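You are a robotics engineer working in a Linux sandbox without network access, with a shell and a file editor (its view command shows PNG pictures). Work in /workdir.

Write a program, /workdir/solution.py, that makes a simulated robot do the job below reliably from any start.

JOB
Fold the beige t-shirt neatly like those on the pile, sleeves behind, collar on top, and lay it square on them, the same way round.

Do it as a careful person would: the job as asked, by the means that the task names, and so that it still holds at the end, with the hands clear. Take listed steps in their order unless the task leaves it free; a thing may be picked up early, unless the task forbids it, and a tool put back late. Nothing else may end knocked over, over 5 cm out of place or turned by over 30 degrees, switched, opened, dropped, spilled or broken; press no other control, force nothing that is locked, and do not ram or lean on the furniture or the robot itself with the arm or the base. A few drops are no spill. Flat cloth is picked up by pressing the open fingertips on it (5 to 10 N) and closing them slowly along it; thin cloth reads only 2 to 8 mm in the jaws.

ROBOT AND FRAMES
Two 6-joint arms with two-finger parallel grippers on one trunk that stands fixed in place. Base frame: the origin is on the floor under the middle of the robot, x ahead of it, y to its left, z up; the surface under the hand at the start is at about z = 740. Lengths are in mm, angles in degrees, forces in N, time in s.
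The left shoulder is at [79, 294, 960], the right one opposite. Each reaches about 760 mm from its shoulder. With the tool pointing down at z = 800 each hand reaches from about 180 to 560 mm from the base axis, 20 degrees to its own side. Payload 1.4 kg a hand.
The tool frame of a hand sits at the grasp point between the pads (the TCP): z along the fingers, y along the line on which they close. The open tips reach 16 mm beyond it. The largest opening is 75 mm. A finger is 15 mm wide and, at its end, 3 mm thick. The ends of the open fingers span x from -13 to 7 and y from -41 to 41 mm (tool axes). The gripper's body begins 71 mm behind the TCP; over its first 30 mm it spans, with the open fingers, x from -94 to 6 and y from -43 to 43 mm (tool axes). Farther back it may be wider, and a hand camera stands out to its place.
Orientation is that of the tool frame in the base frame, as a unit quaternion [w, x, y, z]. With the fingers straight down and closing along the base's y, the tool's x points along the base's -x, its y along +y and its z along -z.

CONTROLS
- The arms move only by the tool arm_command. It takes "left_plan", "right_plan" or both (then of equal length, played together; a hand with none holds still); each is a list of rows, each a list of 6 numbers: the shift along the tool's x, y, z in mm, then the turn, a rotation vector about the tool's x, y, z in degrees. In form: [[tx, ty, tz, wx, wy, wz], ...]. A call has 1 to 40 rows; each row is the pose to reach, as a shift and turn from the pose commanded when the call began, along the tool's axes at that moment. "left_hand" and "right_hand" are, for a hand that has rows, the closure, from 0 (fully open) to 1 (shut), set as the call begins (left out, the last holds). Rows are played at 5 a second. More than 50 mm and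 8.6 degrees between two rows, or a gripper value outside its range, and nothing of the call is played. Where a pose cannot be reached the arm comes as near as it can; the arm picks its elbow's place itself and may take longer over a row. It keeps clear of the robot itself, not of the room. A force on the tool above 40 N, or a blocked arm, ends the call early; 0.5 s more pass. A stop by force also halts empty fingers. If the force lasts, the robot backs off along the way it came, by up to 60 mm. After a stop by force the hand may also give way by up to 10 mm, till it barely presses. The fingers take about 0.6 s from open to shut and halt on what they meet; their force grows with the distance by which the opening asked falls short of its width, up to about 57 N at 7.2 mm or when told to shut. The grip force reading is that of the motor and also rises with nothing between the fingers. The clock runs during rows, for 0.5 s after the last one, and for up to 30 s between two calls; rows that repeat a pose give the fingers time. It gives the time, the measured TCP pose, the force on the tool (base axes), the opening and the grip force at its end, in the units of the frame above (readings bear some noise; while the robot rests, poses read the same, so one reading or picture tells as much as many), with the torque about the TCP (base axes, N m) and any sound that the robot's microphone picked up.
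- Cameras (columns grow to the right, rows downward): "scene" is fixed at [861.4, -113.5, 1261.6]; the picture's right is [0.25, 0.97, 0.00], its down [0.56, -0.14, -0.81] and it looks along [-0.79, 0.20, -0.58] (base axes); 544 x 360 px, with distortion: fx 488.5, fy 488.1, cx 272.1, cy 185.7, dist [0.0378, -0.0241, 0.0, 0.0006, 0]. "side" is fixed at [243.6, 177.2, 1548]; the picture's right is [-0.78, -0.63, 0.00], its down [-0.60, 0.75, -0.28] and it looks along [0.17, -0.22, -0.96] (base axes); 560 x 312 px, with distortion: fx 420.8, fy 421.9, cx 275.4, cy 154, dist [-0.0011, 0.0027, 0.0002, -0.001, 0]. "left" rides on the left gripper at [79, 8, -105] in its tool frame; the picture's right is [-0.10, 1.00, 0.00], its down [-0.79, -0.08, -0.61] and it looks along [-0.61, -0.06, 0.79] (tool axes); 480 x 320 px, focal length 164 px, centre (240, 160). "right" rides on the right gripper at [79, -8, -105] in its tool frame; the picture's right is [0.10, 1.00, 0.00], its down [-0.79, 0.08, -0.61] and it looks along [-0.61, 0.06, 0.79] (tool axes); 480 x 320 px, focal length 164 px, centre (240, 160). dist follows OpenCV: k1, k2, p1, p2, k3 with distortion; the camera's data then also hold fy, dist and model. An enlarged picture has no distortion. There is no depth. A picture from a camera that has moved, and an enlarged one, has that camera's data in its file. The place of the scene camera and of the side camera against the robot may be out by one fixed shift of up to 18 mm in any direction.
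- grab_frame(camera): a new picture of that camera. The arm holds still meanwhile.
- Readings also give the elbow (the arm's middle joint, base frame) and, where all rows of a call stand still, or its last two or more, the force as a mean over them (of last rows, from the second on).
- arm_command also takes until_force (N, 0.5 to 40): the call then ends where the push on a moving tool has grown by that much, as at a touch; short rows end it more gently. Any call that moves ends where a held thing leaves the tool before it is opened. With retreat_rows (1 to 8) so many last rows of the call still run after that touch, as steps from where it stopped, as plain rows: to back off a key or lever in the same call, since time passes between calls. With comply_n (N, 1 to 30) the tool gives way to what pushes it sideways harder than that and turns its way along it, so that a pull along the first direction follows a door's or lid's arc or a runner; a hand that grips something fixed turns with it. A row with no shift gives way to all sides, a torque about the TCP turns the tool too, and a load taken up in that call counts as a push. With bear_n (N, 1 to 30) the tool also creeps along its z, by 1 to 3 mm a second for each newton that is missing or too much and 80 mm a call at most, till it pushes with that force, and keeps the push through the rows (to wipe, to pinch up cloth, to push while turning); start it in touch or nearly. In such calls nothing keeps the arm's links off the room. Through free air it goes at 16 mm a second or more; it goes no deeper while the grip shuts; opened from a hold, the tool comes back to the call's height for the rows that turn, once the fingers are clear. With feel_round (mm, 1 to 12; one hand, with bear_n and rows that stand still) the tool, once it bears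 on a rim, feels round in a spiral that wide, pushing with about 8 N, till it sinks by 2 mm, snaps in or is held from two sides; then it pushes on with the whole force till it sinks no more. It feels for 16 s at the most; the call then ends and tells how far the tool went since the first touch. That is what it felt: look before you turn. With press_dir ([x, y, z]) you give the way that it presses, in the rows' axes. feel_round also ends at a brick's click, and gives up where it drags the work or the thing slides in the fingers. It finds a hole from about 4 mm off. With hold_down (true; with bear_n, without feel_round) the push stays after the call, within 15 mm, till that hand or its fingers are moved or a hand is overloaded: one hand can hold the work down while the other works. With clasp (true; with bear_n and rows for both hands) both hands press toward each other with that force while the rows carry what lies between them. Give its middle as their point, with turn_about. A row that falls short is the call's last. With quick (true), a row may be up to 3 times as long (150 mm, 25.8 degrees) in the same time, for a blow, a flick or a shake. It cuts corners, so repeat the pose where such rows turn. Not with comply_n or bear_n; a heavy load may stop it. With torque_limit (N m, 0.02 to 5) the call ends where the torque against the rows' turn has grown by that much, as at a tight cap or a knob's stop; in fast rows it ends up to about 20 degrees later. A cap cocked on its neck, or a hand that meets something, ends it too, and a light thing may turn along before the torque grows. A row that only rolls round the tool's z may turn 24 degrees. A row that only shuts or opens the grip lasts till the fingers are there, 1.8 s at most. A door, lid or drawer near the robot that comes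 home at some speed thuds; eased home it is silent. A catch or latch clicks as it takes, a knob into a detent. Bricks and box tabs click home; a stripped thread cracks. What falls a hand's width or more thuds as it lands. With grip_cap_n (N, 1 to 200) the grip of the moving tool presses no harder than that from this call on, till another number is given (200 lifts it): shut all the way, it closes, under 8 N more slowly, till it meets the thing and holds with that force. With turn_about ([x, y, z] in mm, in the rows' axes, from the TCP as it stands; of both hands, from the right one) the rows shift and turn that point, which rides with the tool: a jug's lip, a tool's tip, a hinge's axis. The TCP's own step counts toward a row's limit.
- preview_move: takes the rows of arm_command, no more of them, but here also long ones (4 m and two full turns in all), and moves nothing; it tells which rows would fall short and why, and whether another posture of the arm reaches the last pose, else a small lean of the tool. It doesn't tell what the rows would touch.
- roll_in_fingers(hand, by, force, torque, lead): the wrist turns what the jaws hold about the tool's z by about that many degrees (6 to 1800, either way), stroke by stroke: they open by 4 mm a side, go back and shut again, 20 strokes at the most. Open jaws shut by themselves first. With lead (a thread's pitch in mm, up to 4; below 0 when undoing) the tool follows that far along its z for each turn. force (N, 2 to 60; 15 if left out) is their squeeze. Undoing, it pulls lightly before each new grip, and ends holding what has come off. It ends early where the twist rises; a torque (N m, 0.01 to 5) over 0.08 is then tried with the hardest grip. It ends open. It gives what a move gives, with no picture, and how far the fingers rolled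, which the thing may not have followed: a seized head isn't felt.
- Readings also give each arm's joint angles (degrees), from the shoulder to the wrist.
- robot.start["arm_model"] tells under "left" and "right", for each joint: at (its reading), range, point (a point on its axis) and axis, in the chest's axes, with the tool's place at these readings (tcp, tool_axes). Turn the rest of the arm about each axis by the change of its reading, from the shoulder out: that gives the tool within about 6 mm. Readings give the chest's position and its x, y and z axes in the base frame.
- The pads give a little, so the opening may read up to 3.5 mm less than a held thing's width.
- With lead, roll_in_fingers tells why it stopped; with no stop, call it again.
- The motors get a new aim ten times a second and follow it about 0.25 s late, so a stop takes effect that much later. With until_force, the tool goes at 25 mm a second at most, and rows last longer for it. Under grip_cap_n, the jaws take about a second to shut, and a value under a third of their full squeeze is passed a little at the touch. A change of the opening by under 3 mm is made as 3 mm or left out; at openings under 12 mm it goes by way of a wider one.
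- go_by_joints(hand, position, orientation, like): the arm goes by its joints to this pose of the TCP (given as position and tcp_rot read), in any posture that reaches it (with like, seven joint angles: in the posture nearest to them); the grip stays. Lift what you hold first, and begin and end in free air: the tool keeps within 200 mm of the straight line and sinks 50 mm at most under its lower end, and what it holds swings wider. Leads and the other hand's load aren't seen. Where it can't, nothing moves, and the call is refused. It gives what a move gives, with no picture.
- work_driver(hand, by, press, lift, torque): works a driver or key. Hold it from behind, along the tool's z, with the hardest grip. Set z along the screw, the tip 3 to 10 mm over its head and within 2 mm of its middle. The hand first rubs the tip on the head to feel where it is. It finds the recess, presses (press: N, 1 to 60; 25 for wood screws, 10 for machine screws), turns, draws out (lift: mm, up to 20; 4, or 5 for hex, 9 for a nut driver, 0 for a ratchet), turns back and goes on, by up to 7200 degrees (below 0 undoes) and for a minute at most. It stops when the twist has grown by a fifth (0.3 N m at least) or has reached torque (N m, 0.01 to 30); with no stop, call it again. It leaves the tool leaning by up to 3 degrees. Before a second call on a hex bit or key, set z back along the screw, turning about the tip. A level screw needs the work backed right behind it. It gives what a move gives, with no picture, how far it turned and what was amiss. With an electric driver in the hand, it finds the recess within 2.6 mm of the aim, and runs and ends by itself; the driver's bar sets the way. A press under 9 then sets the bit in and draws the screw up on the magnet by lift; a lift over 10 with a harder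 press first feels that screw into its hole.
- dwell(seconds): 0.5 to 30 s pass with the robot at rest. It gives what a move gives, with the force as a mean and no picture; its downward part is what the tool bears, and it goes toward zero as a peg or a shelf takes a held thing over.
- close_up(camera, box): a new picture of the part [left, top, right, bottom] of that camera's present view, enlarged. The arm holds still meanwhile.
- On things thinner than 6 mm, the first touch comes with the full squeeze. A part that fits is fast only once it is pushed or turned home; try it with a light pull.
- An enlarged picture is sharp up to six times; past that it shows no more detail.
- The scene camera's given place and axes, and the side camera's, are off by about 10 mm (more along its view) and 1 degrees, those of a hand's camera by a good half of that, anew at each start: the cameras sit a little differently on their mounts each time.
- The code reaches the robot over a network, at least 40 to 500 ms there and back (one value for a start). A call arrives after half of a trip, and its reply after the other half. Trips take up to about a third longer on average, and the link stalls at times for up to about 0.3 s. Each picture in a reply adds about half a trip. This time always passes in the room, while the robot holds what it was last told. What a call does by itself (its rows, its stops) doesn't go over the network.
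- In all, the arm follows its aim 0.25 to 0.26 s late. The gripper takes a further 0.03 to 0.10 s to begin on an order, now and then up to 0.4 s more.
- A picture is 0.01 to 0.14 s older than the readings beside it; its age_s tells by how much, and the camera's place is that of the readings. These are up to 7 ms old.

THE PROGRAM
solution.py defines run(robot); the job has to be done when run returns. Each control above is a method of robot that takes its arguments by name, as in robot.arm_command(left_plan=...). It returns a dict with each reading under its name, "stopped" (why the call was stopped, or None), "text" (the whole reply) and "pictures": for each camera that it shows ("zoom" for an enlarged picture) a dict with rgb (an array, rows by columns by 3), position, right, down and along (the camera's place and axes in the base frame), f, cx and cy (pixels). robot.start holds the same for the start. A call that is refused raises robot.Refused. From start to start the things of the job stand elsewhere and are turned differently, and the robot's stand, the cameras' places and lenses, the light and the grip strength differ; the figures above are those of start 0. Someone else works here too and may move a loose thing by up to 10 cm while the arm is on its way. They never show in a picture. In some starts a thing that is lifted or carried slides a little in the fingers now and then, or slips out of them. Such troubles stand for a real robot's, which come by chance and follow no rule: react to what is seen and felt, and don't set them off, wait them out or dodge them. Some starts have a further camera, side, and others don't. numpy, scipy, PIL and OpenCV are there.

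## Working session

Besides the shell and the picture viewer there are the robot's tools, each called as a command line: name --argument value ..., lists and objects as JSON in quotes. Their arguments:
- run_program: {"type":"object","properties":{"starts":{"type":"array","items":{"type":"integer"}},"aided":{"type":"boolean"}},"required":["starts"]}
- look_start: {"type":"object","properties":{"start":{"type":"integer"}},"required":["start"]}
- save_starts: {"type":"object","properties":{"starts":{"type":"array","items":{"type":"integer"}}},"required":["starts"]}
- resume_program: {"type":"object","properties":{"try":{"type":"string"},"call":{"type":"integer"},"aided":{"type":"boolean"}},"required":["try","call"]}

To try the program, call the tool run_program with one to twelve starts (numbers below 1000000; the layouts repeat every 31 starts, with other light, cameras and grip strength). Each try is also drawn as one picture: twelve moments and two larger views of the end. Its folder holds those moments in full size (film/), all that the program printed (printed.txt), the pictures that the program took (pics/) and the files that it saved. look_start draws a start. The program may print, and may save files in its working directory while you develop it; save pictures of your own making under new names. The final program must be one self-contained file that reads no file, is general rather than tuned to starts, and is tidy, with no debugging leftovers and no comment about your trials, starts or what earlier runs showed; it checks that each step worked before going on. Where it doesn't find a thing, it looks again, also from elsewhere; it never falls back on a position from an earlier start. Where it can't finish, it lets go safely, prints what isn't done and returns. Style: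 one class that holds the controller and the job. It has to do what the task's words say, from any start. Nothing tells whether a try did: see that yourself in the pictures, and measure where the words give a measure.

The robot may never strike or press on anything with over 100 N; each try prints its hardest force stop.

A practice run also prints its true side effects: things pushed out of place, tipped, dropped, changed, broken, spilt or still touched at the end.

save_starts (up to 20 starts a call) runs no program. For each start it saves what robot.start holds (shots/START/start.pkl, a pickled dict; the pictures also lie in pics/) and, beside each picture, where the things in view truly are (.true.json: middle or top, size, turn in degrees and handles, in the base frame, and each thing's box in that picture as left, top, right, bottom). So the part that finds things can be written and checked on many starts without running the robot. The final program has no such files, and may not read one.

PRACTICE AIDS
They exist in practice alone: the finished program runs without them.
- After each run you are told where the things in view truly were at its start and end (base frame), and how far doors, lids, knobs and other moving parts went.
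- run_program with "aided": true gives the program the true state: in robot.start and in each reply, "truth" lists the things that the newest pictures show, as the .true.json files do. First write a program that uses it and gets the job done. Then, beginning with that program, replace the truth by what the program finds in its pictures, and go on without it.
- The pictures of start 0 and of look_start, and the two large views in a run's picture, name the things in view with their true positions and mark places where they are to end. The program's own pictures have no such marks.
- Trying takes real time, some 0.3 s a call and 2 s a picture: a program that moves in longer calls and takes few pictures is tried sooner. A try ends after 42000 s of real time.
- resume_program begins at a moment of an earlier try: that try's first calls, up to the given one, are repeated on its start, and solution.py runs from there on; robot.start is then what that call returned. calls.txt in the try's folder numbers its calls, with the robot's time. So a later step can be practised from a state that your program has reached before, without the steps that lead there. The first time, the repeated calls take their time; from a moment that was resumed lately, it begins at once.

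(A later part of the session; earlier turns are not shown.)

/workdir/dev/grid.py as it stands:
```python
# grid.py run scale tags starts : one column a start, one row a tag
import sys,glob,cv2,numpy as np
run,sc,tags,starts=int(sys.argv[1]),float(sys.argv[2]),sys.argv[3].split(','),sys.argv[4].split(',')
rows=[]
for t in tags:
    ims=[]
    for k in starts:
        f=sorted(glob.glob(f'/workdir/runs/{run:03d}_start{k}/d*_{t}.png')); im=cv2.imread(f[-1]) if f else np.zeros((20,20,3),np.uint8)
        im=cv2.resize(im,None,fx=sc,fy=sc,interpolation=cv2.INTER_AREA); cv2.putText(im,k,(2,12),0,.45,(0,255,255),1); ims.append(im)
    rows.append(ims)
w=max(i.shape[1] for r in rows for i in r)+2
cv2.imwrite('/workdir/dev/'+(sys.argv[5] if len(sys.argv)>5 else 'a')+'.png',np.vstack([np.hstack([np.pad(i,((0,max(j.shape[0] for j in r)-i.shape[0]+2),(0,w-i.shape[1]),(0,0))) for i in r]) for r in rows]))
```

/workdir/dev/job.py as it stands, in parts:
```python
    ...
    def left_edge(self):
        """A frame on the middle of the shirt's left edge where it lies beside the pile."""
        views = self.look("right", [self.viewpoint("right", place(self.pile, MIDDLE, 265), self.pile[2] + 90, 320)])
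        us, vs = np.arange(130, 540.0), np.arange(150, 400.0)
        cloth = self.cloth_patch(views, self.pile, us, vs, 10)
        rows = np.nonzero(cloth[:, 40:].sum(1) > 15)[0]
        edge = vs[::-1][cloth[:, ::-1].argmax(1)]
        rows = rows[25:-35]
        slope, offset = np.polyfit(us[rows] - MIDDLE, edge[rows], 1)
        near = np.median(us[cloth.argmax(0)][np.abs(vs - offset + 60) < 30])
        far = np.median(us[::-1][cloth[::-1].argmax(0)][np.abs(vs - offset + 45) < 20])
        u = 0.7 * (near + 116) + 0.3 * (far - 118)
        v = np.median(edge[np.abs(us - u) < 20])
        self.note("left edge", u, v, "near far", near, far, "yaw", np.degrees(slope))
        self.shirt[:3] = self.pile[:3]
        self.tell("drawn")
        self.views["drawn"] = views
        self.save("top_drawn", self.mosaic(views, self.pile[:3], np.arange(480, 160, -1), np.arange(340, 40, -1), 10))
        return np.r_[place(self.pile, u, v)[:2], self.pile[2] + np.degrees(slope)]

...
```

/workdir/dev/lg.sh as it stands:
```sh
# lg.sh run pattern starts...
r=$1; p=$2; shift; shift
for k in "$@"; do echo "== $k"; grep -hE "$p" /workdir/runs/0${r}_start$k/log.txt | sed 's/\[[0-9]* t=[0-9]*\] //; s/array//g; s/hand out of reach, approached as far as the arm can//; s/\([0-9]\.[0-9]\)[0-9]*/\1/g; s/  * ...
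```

run_program --starts '[0,1,3,5,6,9,15,16,22,23,25,27]' --aided true

```text
start 0: the program ran to its end; ended at 131 s after 82 calls; force stops 0; side effects: none; picture: runs/022_start0/film.png
truly, at the start (base frame, mm): beige t-shirt middle [494.0, 53.0, 742.0], its own corners (two of the hem, then the upper outer ends) [[315.0, -168.0, 742.0], [227.0, 153.0, 742.0], [538.0, 327.0, 743.0], [671.0, -160.0, 743.0]], the middle of its top edge [690.0, 107.0, 742.0], 100% lying open; side handle middle [444.0, 470.0, 762.0], turned -75.0 degrees; water pan middle [230.0, 458.0, 772.0], turned -75.0 degrees; lid knob middle [343.0, 499.0, 757.0], turned -75.0 degrees; handle rest middle [438.0, 494.0, 750.0], turned -75.0 degrees; side handle middle [431.0, 518.0, 762.0], turned -75.0 degrees; folded beige t-shirt middle [522.0, -326.0, 771.0], turned -80.0 degrees; folded beige t-shirt middle [523.0, -318.0, 750.0], turned -83.0 degrees
truly, at the end (base frame, mm): beige t-shirt middle [515.0, -321.0, 796.0], its own corners (two of the hem, then the upper outer ends) [[606.0, -266.0, 791.0], [570.0, -373.0, 807.0], [544.0, -297.0, 787.0], [550.0, -355.0, 782.0]], the middle of its top edge [612.0, -300.0, 783.0], 29% lying open; water pan middle [230.0, 458.0, 772.0], turned -75.0 degrees; lid knob middle [343.0, 499.0, 757.0], turned -75.0 degrees; fire door middle [148.0, 594.0, 784.0], turned -75.0 degrees; handle rest middle [438.0, 494.0, 750.0], turned -75.0 degrees; folded beige t-shirt middle [522.0, -326.0, 771.0], turned -80.0 degrees; folded beige t-shirt middle [523.0, -318.0, 750.0], turned -83.0 degrees; parts stand middle [123.0, 678.0, 763.0], turned -75.0 degrees

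start 1: the program ran to its end; ended at 154 s after 81 calls; force stops 0; side effects: none; picture: runs/022_start1/film.png
truly, at the start (base frame, mm): beige t-shirt middle [494.0, 124.0, 742.0], its own corners (two of the hem, then the upper outer ends) [[315.0, -98.0, 742.0], [227.0, 224.0, 742.0], [538.0, 398.0, 743.0], [671.0, -89.0, 743.0]], the middle of its top edge [690.0, 178.0, 742.0], 100% lying open; folded beige t-shirt middle [508.0, -275.0, 771.0], turned -81.0 degrees; folded beige t-shirt middle [509.0, -267.0, 750.0], turned -84.0 degrees; water pan middle [230.0, 529.0, 772.0], turned -75.0 degrees; side handle middle [444.0, 541.0, 762.0], turned -75.0 degrees; lid knob middle [343.0, 570.0, 757.0], turned -75.0 degrees; handle rest middle [438.0, 565.0, 750.0], turned -75.0 degrees; side handle middle [431.0, 589.0, 762.0], turned -75.0 degrees
truly, at the end (base frame, mm): beige t-shirt middle [497.0, -263.0, 797.0], its own corners (two of the hem, then the upper outer ends) [[534.0, -247.0, 792.0], [556.0, -314.0, 802.0], [515.0, -238.0, 791.0], [544.0, -317.0, 782.0]], the middle of its top edge [605.0, -238.0, 783.0], 27% lying open; water pan middle [230.0, 529.0, 772.0], turned -75.0 degrees; lid knob middle [343.0, 570.0, 757.0], turned -75.0 degrees; fire door middle [148.0, 664.0, 784.0], turned -75.0 degrees; side handle middle [431.0, 589.0, 762.0], turned -75.0 degrees; folded beige t-shirt middle [508.0, -275.0, 771.0], turned -81.0 degrees; handle rest middle [438.0, 565.0, 750.0], turned -75.0 degrees; folded beige t-shirt middle [509.0, -267.0, 750.0], turned -84.0 degrees; smoker lid middle [349.0, 717.0, 775.0], turned -75.0 degrees; parts stand middle [123.0, 748.0, 763.0], turned -75.0 degrees

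start 3: the program ran to its end; ended at 145 s after 84 calls; force stops 0; side effects: none; picture: runs/022_start3/film.png
truly, at the start (base frame, mm): beige t-shirt middle [459.0, 89.0, 742.0], its own corners (two of the hem, then the upper outer ends) [[279.0, -133.0, 742.0], [191.0, 188.0, 742.0], [503.0, 363.0, 743.0], [636.0, -124.0, 743.0]], the middle of its top edge [654.0, 142.0, 742.0], 100% lying open; side handle middle [409.0, 505.0, 762.0], turned -75.0 degrees; lid knob middle [307.0, 535.0, 757.0], turned -75.0 degrees; water pan middle [194.0, 493.0, 772.0], turned -75.0 degrees; handle rest middle [402.0, 530.0, 750.0], turned -75.0 degrees; side handle middle [396.0, 554.0, 762.0], turned -75.0 degrees; folded beige t-shirt middle [482.0, -295.0, 771.0], turned -81.0 degrees; folded beige t-shirt middle [482.0, -288.0, 750.0], turned -83.0 degrees
truly, at the end (base frame, mm): beige t-shirt middle [476.0, -292.0, 796.0], its own corners (two of the hem, then the upper outer ends) [[535.0, -253.0, 795.0], [558.0, -346.0, 792.0], [501.0, -273.0, 787.0], [517.0, -335.0, 783.0]], the middle of its top edge [577.0, -266.0, 783.0], 28% lying open; water pan middle [194.0, 493.0, 772.0], turned -75.0 degrees; folded beige t-shirt middle [482.0, -295.0, 771.0], turned -81.0 degrees; folded beige t-shirt middle [482.0, -288.0, 750.0], turned -83.0 degrees

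start 5: the program ran to its end; ended at 150 s after 88 calls; force stops 0; side effects: none; picture: runs/022_start5/film.png
truly, at the start (base frame, mm): beige t-shirt middle [459.0, -53.0, 742.0], its own corners (two of the hem, then the upper outer ends) [[279.0, -274.0, 742.0], [191.0, 47.0, 742.0], [503.0, 221.0, 743.0], [636.0, -266.0, 743.0]], the middle of its top edge [654.0, 1.0, 742.0], 100% lying open; water pan middle [194.0, 352.0, 772.0], turned -75.0 degrees; side handle middle [409.0, 364.0, 762.0], turned -75.0 degrees; lid knob middle [307.0, 393.0, 757.0], turned -75.0 degrees; handle rest middle [402.0, 388.0, 750.0], turned -75.0 degrees; side handle middle [396.0, 412.0, 762.0], turned -75.0 degrees; folded beige t-shirt middle [478.0, -476.0, 771.0], turned -73.0 degrees; folded beige t-shirt middle [478.0, -466.0, 750.0], turned -76.0 degrees
truly, at the end (base frame, mm): beige t-shirt middle [473.0, -471.0, 795.0], its own corners (two of the hem, then the upper outer ends) [[510.0, -432.0, 790.0], [551.0, -518.0, 783.0], [484.0, -471.0, 786.0], [505.0, -502.0, 782.0]], the middle of its top edge [559.0, -436.0, 783.0], 29% lying open; water pan middle [194.0, 352.0, 772.0], turned -75.0 degrees; smoker lid middle [314.0, 540.0, 775.0], turned -75.0 degrees; side handle middle [396.0, 412.0, 762.0], turned -75.0 degrees; folded beige t-shirt middle [478.0, -476.0, 771.0], turned -73.0 degrees; folded beige t-shirt middle [478.0, -466.0, 750.0], turned -76.0 degrees; parts stand middle [88.0, 572.0, 763.0], turned -75.0 degrees; leaflet middle [606.0, 605.0, 873.0], turned -75.0 degrees

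start 6: the program ran to its end; ended at 169 s after 84 calls; force stops 0; side effects: none; picture: runs/022_start6/film.png
truly, at the start (base frame, mm): beige t-shirt middle [459.0, 160.0, 742.0], its own corners (two of the hem, then the upper outer ends) [[279.0, -62.0, 742.0], [191.0, 259.0, 742.0], [503.0, 433.0, 743.0], [636.0, -54.0, 743.0]], the middle of its top edge [654.0, 213.0, 742.0], 100% lying open; folded beige t-shirt middle [487.0, -283.0, 771.0], turned -88.0 degrees; folded beige t-shirt middle [489.0, -277.0, 750.0], turned -90.0 degrees; water pan middle [194.0, 564.0, 772.0], turned -75.0 degrees; side handle middle [409.0, 576.0, 762.0], turned -75.0 degrees; lid knob middle [307.0, 605.0, 757.0], turned -75.0 degrees; handle rest middle [402.0, 600.0, 750.0], turned -75.0 degrees; side handle middle [396.0, 624.0, 762.0], turned -75.0 degrees
truly, at the end (base frame, mm): beige t-shirt middle [480.0, -284.0, 798.0], its own corners (two of the hem, then the upper outer ends) [[494.0, -258.0, 788.0], [556.0, -343.0, 790.0], [523.0, -275.0, 788.0], [516.0, -326.0, 782.0]], the middle of its top edge [584.0, -273.0, 783.0], 28% lying open; water pan middle [194.0, 564.0, 772.0], turned -75.0 degrees; lid knob middle [307.0, 605.0, 757.0], turned -75.0 degrees; side handle middle [409.0, 576.0, 762.0], turned -75.0 degrees; side handle middle [396.0, 624.0, 762.0], turned -75.0 degrees; handle rest middle [402.0, 600.0, 750.0], turned -75.0 degrees; folded beige t-shirt middle [487.0, -283.0, 771.0], turned -88.0 degrees; folded beige t-shirt middle [489.0, -277.0, 750.0], turned -90.0 degrees; fire door middle [112.0, 700.0, 784.0], turned -75.0 degrees; smoker lid middle [314.0, 752.0, 775.0], turned -75.0 degrees

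start 9: the program ran to its end; ended at 153 s after 84 calls; force stops 0; side effects: none; picture: runs/022_start9/film.png
truly, at the start (base frame, mm): beige t-shirt middle [459.0, 18.0, 742.0], its own corners (two of the hem, then the upper outer ends) [[279.0, -204.0, 742.0], [191.0, 118.0, 742.0], [503.0, 292.0, 743.0], [636.0, -195.0, 743.0]], the middle of its top edge [654.0, 72.0, 742.0], 100% lying open; side handle middle [409.0, 435.0, 762.0], turned -75.0 degrees; lid knob middle [307.0, 464.0, 757.0], turned -75.0 degrees; water pan middle [194.0, 423.0, 772.0], turned -75.0 degrees; handle rest middle [402.0, 459.0, 750.0], turned -75.0 degrees; side handle middle [396.0, 483.0, 762.0], turned -75.0 degrees; folded beige t-shirt middle [471.0, -390.0, 771.0], turned -86.0 degrees; folded beige t-shirt middle [473.0, -384.0, 750.0], turned -89.0 degrees; smoker lid middle [314.0, 611.0, 775.0], turned -75.0 degrees
truly, at the end (base frame, mm): beige t-shirt middle [459.0, -377.0, 793.0], its own corners (two of the hem, then the upper outer ends) [[559.0, -329.0, 783.0], [537.0, -427.0, 791.0], [490.0, -376.0, 786.0], [495.0, -418.0, 789.0]], the middle of its top edge [574.0, -356.0, 784.0], 31% lying open; water pan middle [194.0, 423.0, 772.0], turned -75.0 degrees; folded beige t-shirt middle [471.0, -390.0, 771.0], turned -86.0 degrees; folded beige t-shirt middle [473.0, -384.0, 750.0], turned -89.0 degrees; parts stand middle [88.0, 642.0, 763.0], turned -75.0 degrees; leaflet middle [606.0, 675.0, 873.0], turned -75.0 degrees

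start 15: the program ran to its end; ended at 137 s after 84 calls; force stops 0; side effects: none; picture: runs/022_start15/film.png
truly, at the start (base frame, mm): beige t-shirt middle [459.0, 18.0, 742.0], its own corners (two of the hem, then the upper outer ends) [[279.0, -204.0, 742.0], [191.0, 118.0, 742.0], [503.0, 292.0, 743.0], [636.0, -195.0, 743.0]], the middle of its top edge [654.0, 72.0, 742.0], 100% lying open; folded beige t-shirt middle [519.0, -383.0, 771.0], turned -62.0 degrees; folded beige t-shirt middle [521.0, -376.0, 750.0], turned -65.0 degrees; water pan middle [194.0, 423.0, 772.0], turned -75.0 degrees; side handle middle [409.0, 435.0, 762.0], turned -75.0 degrees; lid knob middle [307.0, 464.0, 757.0], turned -75.0 degrees; handle rest middle [402.0, 459.0, 750.0], turned -75.0 degrees; side handle middle [396.0, 483.0, 762.0], turned -75.0 degrees
truly, at the end (base frame, mm): beige t-shirt middle [514.0, -384.0, 796.0], its own corners (two of the hem, then the upper outer ends) [[546.0, -340.0, 799.0], [592.0, -381.0, 787.0], [519.0, -353.0, 787.0], [548.0, -416.0, 783.0]], the middle of its top edge [611.0, -324.0, 783.0], 29% lying open; lid knob middle [307.0, 464.0, 757.0], turned -75.0 degrees; water pan middle [194.0, 423.0, 772.0], turned -75.0 degrees; side handle middle [409.0, 435.0, 762.0], turned -75.0 degrees; handle rest middle [402.0, 459.0, 750.0], turned -75.0 degrees; fire door middle [112.0, 558.0, 784.0], turned -75.0 degrees; smoker lid middle [314.0, 611.0, 775.0], turned -75.0 degrees; folded beige t-shirt middle [519.0, -383.0, 771.0], turned -62.0 degrees; folded beige t-shirt middle [521.0, -376.0, 750.0], turned -65.0 degrees; parts stand middle [88.0, 642.0, 763.0], turned -75.0 degrees

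start 16: the program ran to its end; ended at 132 s after 81 calls; force stops 0; side effects: none; picture: runs/022_start16/film.png
truly, at the start (base frame, mm): beige t-shirt middle [530.0, 89.0, 742.0], its own corners (two of the hem, then the upper outer ends) [[350.0, -133.0, 742.0], [262.0, 188.0, 742.0], [574.0, 363.0, 743.0], [707.0, -124.0, 743.0]], the middle of its top edge [725.0, 142.0, 742.0], 100% lying open; folded beige t-shirt middle [551.0, -345.0, 771.0], turned -85.0 degrees; water pan middle [265.0, 493.0, 772.0], turned -75.0 degrees; folded beige t-shirt middle [552.0, -338.0, 750.0], turned -87.0 degrees; lid knob middle [378.0, 535.0, 757.0], turned -75.0 degrees; side handle middle [480.0, 505.0, 762.0], turned -75.0 degrees
truly, at the end (base frame, mm): beige t-shirt middle [540.0, -334.0, 795.0], its own corners (two of the hem, then the upper outer ends) [[578.0, -309.0, 790.0], [613.0, -408.0, 805.0], [580.0, -333.0, 786.0], [583.0, -383.0, 783.0]], the middle of its top edge [646.0, -321.0, 783.0], 29% lying open; water pan middle [265.0, 493.0, 772.0], turned -75.0 degrees; lid knob middle [378.0, 535.0, 757.0], turned -75.0 degrees; fire door middle [183.0, 629.0, 784.0], turned -75.0 degrees; side handle middle [480.0, 505.0, 762.0], turned -75.0 degrees; side handle middle [466.0, 554.0, 762.0], turned -75.0 degrees; handle rest middle [473.0, 530.0, 750.0], turned -75.0 degrees; smoker lid middle [385.0, 682.0, 775.0], turned -75.0 degrees; folded beige t-shirt middle [551.0, -345.0, 771.0], turned -85.0 degrees; folded beige t-shirt middle [552.0, -338.0, 750.0], turned -87.0 degrees; parts stand middle [158.0, 713.0, 763.0], turned -75.0 degrees

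start 22: the program ran to its end; ended at 135 s after 84 calls; force stops 0; side effects: none; picture: runs/022_start22/film.png
truly, at the start (base frame, mm): beige t-shirt middle [459.0, -53.0, 742.0], its own corners (two of the hem, then the upper outer ends) [[279.0, -274.0, 742.0], [191.0, 47.0, 742.0], [503.0, 221.0, 743.0], [636.0, -266.0, 743.0]], the middle of its top edge [654.0, 1.0, 742.0], 100% lying open; water pan middle [194.0, 352.0, 772.0], turned -75.0 degrees; lid knob middle [307.0, 393.0, 757.0], turned -75.0 degrees; side handle middle [409.0, 364.0, 762.0], turned -75.0 degrees; folded beige t-shirt middle [473.0, -506.0, 771.0], turned -92.0 degrees; folded beige t-shirt middle [475.0, -501.0, 750.0], turned -94.0 degrees; handle rest middle [402.0, 388.0, 750.0], turned -75.0 degrees; side handle middle [396.0, 412.0, 762.0], turned -75.0 degrees
truly, at the end (base frame, mm): beige t-shirt middle [473.0, -487.0, 794.0], its own corners (two of the hem, then the upper outer ends) [[572.0, -429.0, 784.0], [538.0, -527.0, 792.0], [522.0, -481.0, 786.0], [498.0, -527.0, 782.0]], the middle of its top edge [592.0, -484.0, 780.0], 31% lying open; water pan middle [194.0, 352.0, 772.0], turned -75.0 degrees; side handle middle [409.0, 364.0, 762.0], turned -75.0 degrees; handle rest middle [402.0, 388.0, 750.0], turned -75.0 degrees; folded beige t-shirt middle [473.0, -506.0, 771.0], turned -92.0 degrees; folded beige t-shirt middle [475.0, -501.0, 750.0], turned -94.0 degrees; leaflet middle [606.0, 605.0, 873.0], turned -75.0 degrees

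start 23: the program ran to its end; ended at 164 s after 80 calls; force stops 0; side effects: none; picture: runs/022_start23/film.png
truly, at the start (base frame, mm): beige t-shirt middle [459.0, -53.0, 742.0], its own corners (two of the hem, then the upper outer ends) [[279.0, -274.0, 742.0], [191.0, 47.0, 742.0], [503.0, 221.0, 743.0], [636.0, -266.0, 743.0]], the middle of its top edge [654.0, 1.0, 742.0], 100% lying open; water pan middle [194.0, 352.0, 772.0], turned -75.0 degrees; side handle middle [409.0, 364.0, 762.0], turned -75.0 degrees; lid knob middle [307.0, 393.0, 757.0], turned -75.0 degrees; folded beige t-shirt middle [551.0, -476.0, 771.0], turned -100.0 degrees; folded beige t-shirt middle [554.0, -472.0, 750.0], turned -102.0 degrees; handle rest middle [402.0, 388.0, 750.0], turned -75.0 degrees; side handle middle [396.0, 412.0, 762.0], turned -75.0 degrees
truly, at the end (base frame, mm): beige t-shirt middle [549.0, -474.0, 795.0], its own corners (two of the hem, then the upper outer ends) [[643.0, -445.0, 798.0], [616.0, -558.0, 790.0], [567.0, -484.0, 786.0], [604.0, -525.0, 787.0]], the middle of its top edge [658.0, -483.0, 783.0], 30% lying open; lid knob middle [307.0, 393.0, 757.0], turned -75.0 degrees; water pan middle [194.0, 352.0, 772.0], turned -75.0 degrees; smoker lid middle [314.0, 540.0, 775.0], turned -75.0 degrees; side handle middle [396.0, 412.0, 762.0], turned -75.0 degrees; fire door middle [112.0, 488.0, 784.0], turned -75.0 degrees; side handle middle [409.0, 364.0, 762.0], turned -75.0 degrees; handle rest middle [402.0, 388.0, 750.0], turned -75.0 degrees; parts stand middle [88.0, 572.0, 763.0], turned -75.0 degrees; folded beige t-shirt middle [551.0, -476.0, 771.0], turned -100.0 degrees; folded beige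 t-shirt middle [554.0, -472.0, 750.0], turned -102.0 degrees; leaflet middle [606.0, 605.0, 873.0], turned -75.0 degrees

start 25: the program ran to its end; ended at 139 s after 81 calls; force stops 0; side effects: none; picture: runs/022_start25/film.png
truly, at the start (base frame, mm): beige t-shirt middle [530.0, 89.0, 742.0], its own corners (two of the hem, then the upper outer ends) [[350.0, -133.0, 742.0], [262.0, 188.0, 742.0], [574.0, 363.0, 743.0], [707.0, -124.0, 743.0]], the middle of its top edge [725.0, 142.0, 742.0], 100% lying open; water pan middle [265.0, 493.0, 772.0], turned -75.0 degrees; lid knob middle [378.0, 535.0, 757.0], turned -75.0 degrees; side handle middle [480.0, 505.0, 762.0], turned -75.0 degrees; handle rest middle [473.0, 530.0, 750.0], turned -75.0 degrees; side handle middle [466.0, 554.0, 762.0], turned -75.0 degrees; folded beige t-shirt middle [551.0, -290.0, 771.0], turned -70.0 degrees; folded beige t-shirt middle [550.0, -280.0, 750.0], turned -73.0 degrees
truly, at the end (base frame, mm): beige t-shirt middle [540.0, -283.0, 796.0], its own corners (two of the hem, then the upper outer ends) [[614.0, -237.0, 783.0], [643.0, -326.0, 800.0], [566.0, -244.0, 790.0], [564.0, -330.0, 787.0]], the middle of its top edge [644.0, -235.0, 783.0], 28% lying open; water pan middle [265.0, 493.0, 772.0], turned -75.0 degrees; side handle middle [480.0, 505.0, 762.0], turned -75.0 degrees; handle rest middle [473.0, 530.0, 750.0], turned -75.0 degrees; smoker lid middle [385.0, 682.0, 775.0], turned -75.0 degrees; folded beige t-shirt middle [551.0, -290.0, 771.0], turned -70.0 degrees; folded beige t-shirt middle [550.0, -280.0, 750.0], turned -73.0 degrees; parts stand middle [158.0, 713.0, 763.0], turned -75.0 degrees

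start 27: the program ran to its end; ended at 136 s after 82 calls; force stops 0; side effects: none; picture: runs/022_start27/film.png
truly, at the start (base frame, mm): beige t-shirt middle [494.0, 53.0, 742.0], its own corners (two of the hem, then the upper outer ends) [[315.0, -168.0, 742.0], [227.0, 153.0, 742.0], [538.0, 327.0, 743.0], [671.0, -160.0, 743.0]], the middle of its top edge [690.0, 107.0, 742.0], 100% lying open; side handle middle [444.0, 470.0, 762.0], turned -75.0 degrees; water pan middle [230.0, 458.0, 772.0], turned -75.0 degrees; lid knob middle [343.0, 499.0, 757.0], turned -75.0 degrees; handle rest middle [438.0, 494.0, 750.0], turned -75.0 degrees; side handle middle [431.0, 518.0, 762.0], turned -75.0 degrees; folded beige t-shirt middle [576.0, -368.0, 771.0], turned -87.0 degrees; folded beige t-shirt middle [578.0, -362.0, 750.0], turned -90.0 degrees
truly, at the end (base frame, mm): beige t-shirt middle [572.0, -370.0, 794.0], its own corners (two of the hem, then the upper outer ends) [[656.0, -340.0, 790.0], [633.0, -433.0, 802.0], [596.0, -378.0, 787.0], [595.0, -413.0, 783.0]], the middle of its top edge [684.0, -351.0, 783.0], 31% lying open; water pan middle [230.0, 458.0, 772.0], turned -75.0 degrees; fire door middle [148.0, 594.0, 784.0], turned -75.0 degrees; folded beige t-shirt middle [576.0, -368.0, 771.0], turned -87.0 degrees; folded beige t-shirt middle [578.0, -362.0, 750.0], turned -90.0 degrees; parts stand middle [123.0, 678.0, 763.0], turned -75.0 degrees
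```

```bash
cd /workdir; sh dev/lg.sh 22 "ONPILE|VARIANT|Error|\.\. |put |left edge|PILEAT" 0 1 3 5 6 9 15 16 22 23 25 27 | cut -c1-120 | tr '\n' '|' | sed 's/==/\n/g; s/VARIANT//g; s/left edge//g'; python3 dev/grid.py 22 0.7 top_left,final,sides 0,1,3,5,6,9 a; python3 dev/grid.py 22 0.7 top_left,final,sides 15,16,22,23,25,27 b
```

```text
 0|PILEAT [[522.0, -326.0]]| {'yaw': -25, 'arch': 0.4} {'apex': 125, 'tilt': 30}| 319.5 269.0 near far 205.0 434.0 yaw -0.7|put [316.8 -68.6] 62.9 4.3 30 49.3|ONPILE [[-104, -80], [66, -103], [104, 106], [-106, 99], [93, 10]] 41.0|
 1|PILEAT [[508.0, -275.0]]| {'yaw': -25, 'arch': 0.6} {'apex': 150, 'tilt': 30}| 322.6 261.0 near far 208.0 437.5 yaw 1.6|put [320.4 -70.8] 64.8 2.6 30 49.1|ONPILE [[-108, -58], [81, -82], [110, 99], [-104, 105], [102, 21]] 49.0|
 3|PILEAT [[482.0, -295.0]]| {'yaw': 0, 'arch': 0.4} {'apex': 125, 'tilt': 9}| 322.5 267.0 near far 207.0 439.5 yaw -3.0|put [318.8 -67. ] 67.6 4.4 9 44.4|ONPILE [[-99, -86], [71, -100], [114, 91], [-107, 98], [98, 14]] 43.0|
 5|PILEAT [[478.0, -476.0]]| {'yaw': 0, 'arch': 0.6} {'apex': 150, 'tilt': 30}| 330.7 294.0 near far 218.0 441.0 yaw -1.2|put [322.7 -66.9] 75.1 4.4 30 18.5|ONPILE [[-99, -88], [66, -95], [109, 103], [-98, 110], [89, 15]] 46.0|
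 6|PILEAT [[487.0, -283.0]]| {'yaw': -25, 'arch': 0.6} {'apex': 125, 'tilt': 30}| 315.4 264.0 near far 199.0 434.5 yaw 5.7|put [321.4 -69. ] 65.8 4.6 30 48.9|ONPILE [[-93, -84], [73, -110], [99, 89], [-102, 92], [97, 7]] 47.0|
 9|PILEAT [[471.0, -390.0]]| {'yaw': -25, 'arch': 0.4} {'apex': 150, 'tilt': 9}| .. None ["left : row 6 (row 6: the arm would meet the robot's body; short by 33.0 mm and 0.0 degrees)"]| 309.0 295.0 near far 195.0 422.5 yaw 3.2|put [320.3 -66. ] 69.2 3.1 9 36.3|ONPILE [[-117, -68], [76, -82], [103, 114], [-114, 107], [105, 27]] 32.0|
 15|PILEAT [[519.0, -383.0]]| {'yaw': 0, 'arch': 0.6} {'apex': 125, 'tilt': 30}| 340.2 264.0 near far 224.0 459.0 yaw -9.8|put [321.8 -66.1] 75.3 3.2 30 16.3|ONPILE [[-86, -96], [92, -79], [110, 98], [-106, 99], [109, 9]] 50.0|
 16|PILEAT [[551.0, -345.0]]| {'yaw': 0, 'arch': 0.4} {'apex': 150, 'tilt': 30}| 316.9 277.0 near far 203.0 430.0 yaw 2.2|put [317.3 -67. ] 60.1 3.3 30 50.1|ONPILE [[-107, -70], [62, -106], [109, 106], [-105, 107], [97, 16]] 39.0|
 22|PILEAT [[473.0, -506.0]]| {'yaw': -25, 'arch': 0.4} {'apex': 125, 'tilt': 9}| .. None ["left : row 6 (row 6: the arm would meet the robot's body; short by 15.0 mm and 0.0 degrees)"]| 322.7 299.0 near far 205.0 445.0 yaw -0.0|put [320.6 -65.4] 61.6 3.3 9 7.3|ONPILE [[-97, -52], [99, -95], [113, 116], [-104, 109], [118, 26]] 46.0|
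 23|PILEAT [[551.0, -476.0]]| {'yaw': -25, 'arch': 0.6} {'apex': 150, 'tilt': 30}| 297.6 275.0 near far 184.0 410.0 yaw 9.1|put [323.2 -69.3] 74.4 5.0 30 35.7|ONPILE [[-111, -71], [76, -113], [107, 111], [-95, 90], [107, 12]] 44.0|
 25|PILEAT [[551.0, -290.0]]| {'yaw': 0, 'arch': 0.4} {'apex': 125, 'tilt': 30}| 330.5 268.5 near far 215.0 447.5 yaw -7.6|put [322. -68.8] 73.1 2.9 30 41.1|ONPILE [[-103, -63], [92, -80], [106, 100], [-113, 104], [106, 20]] 41.0|
 27|PILEAT [[576.0, -368.0]]| {'yaw': 0, 'arch': 0.6} {'apex': 150, 'tilt': 9}| 323.3 274.0 near far 209.0 437.5 yaw -1.7|put [319.1 -67.3] 72.0 4.8 24 25.8|ONPILE [[-98, -96], [77, -113], [113, 92], [-105, 96], [109, 11]] 44.0|
```

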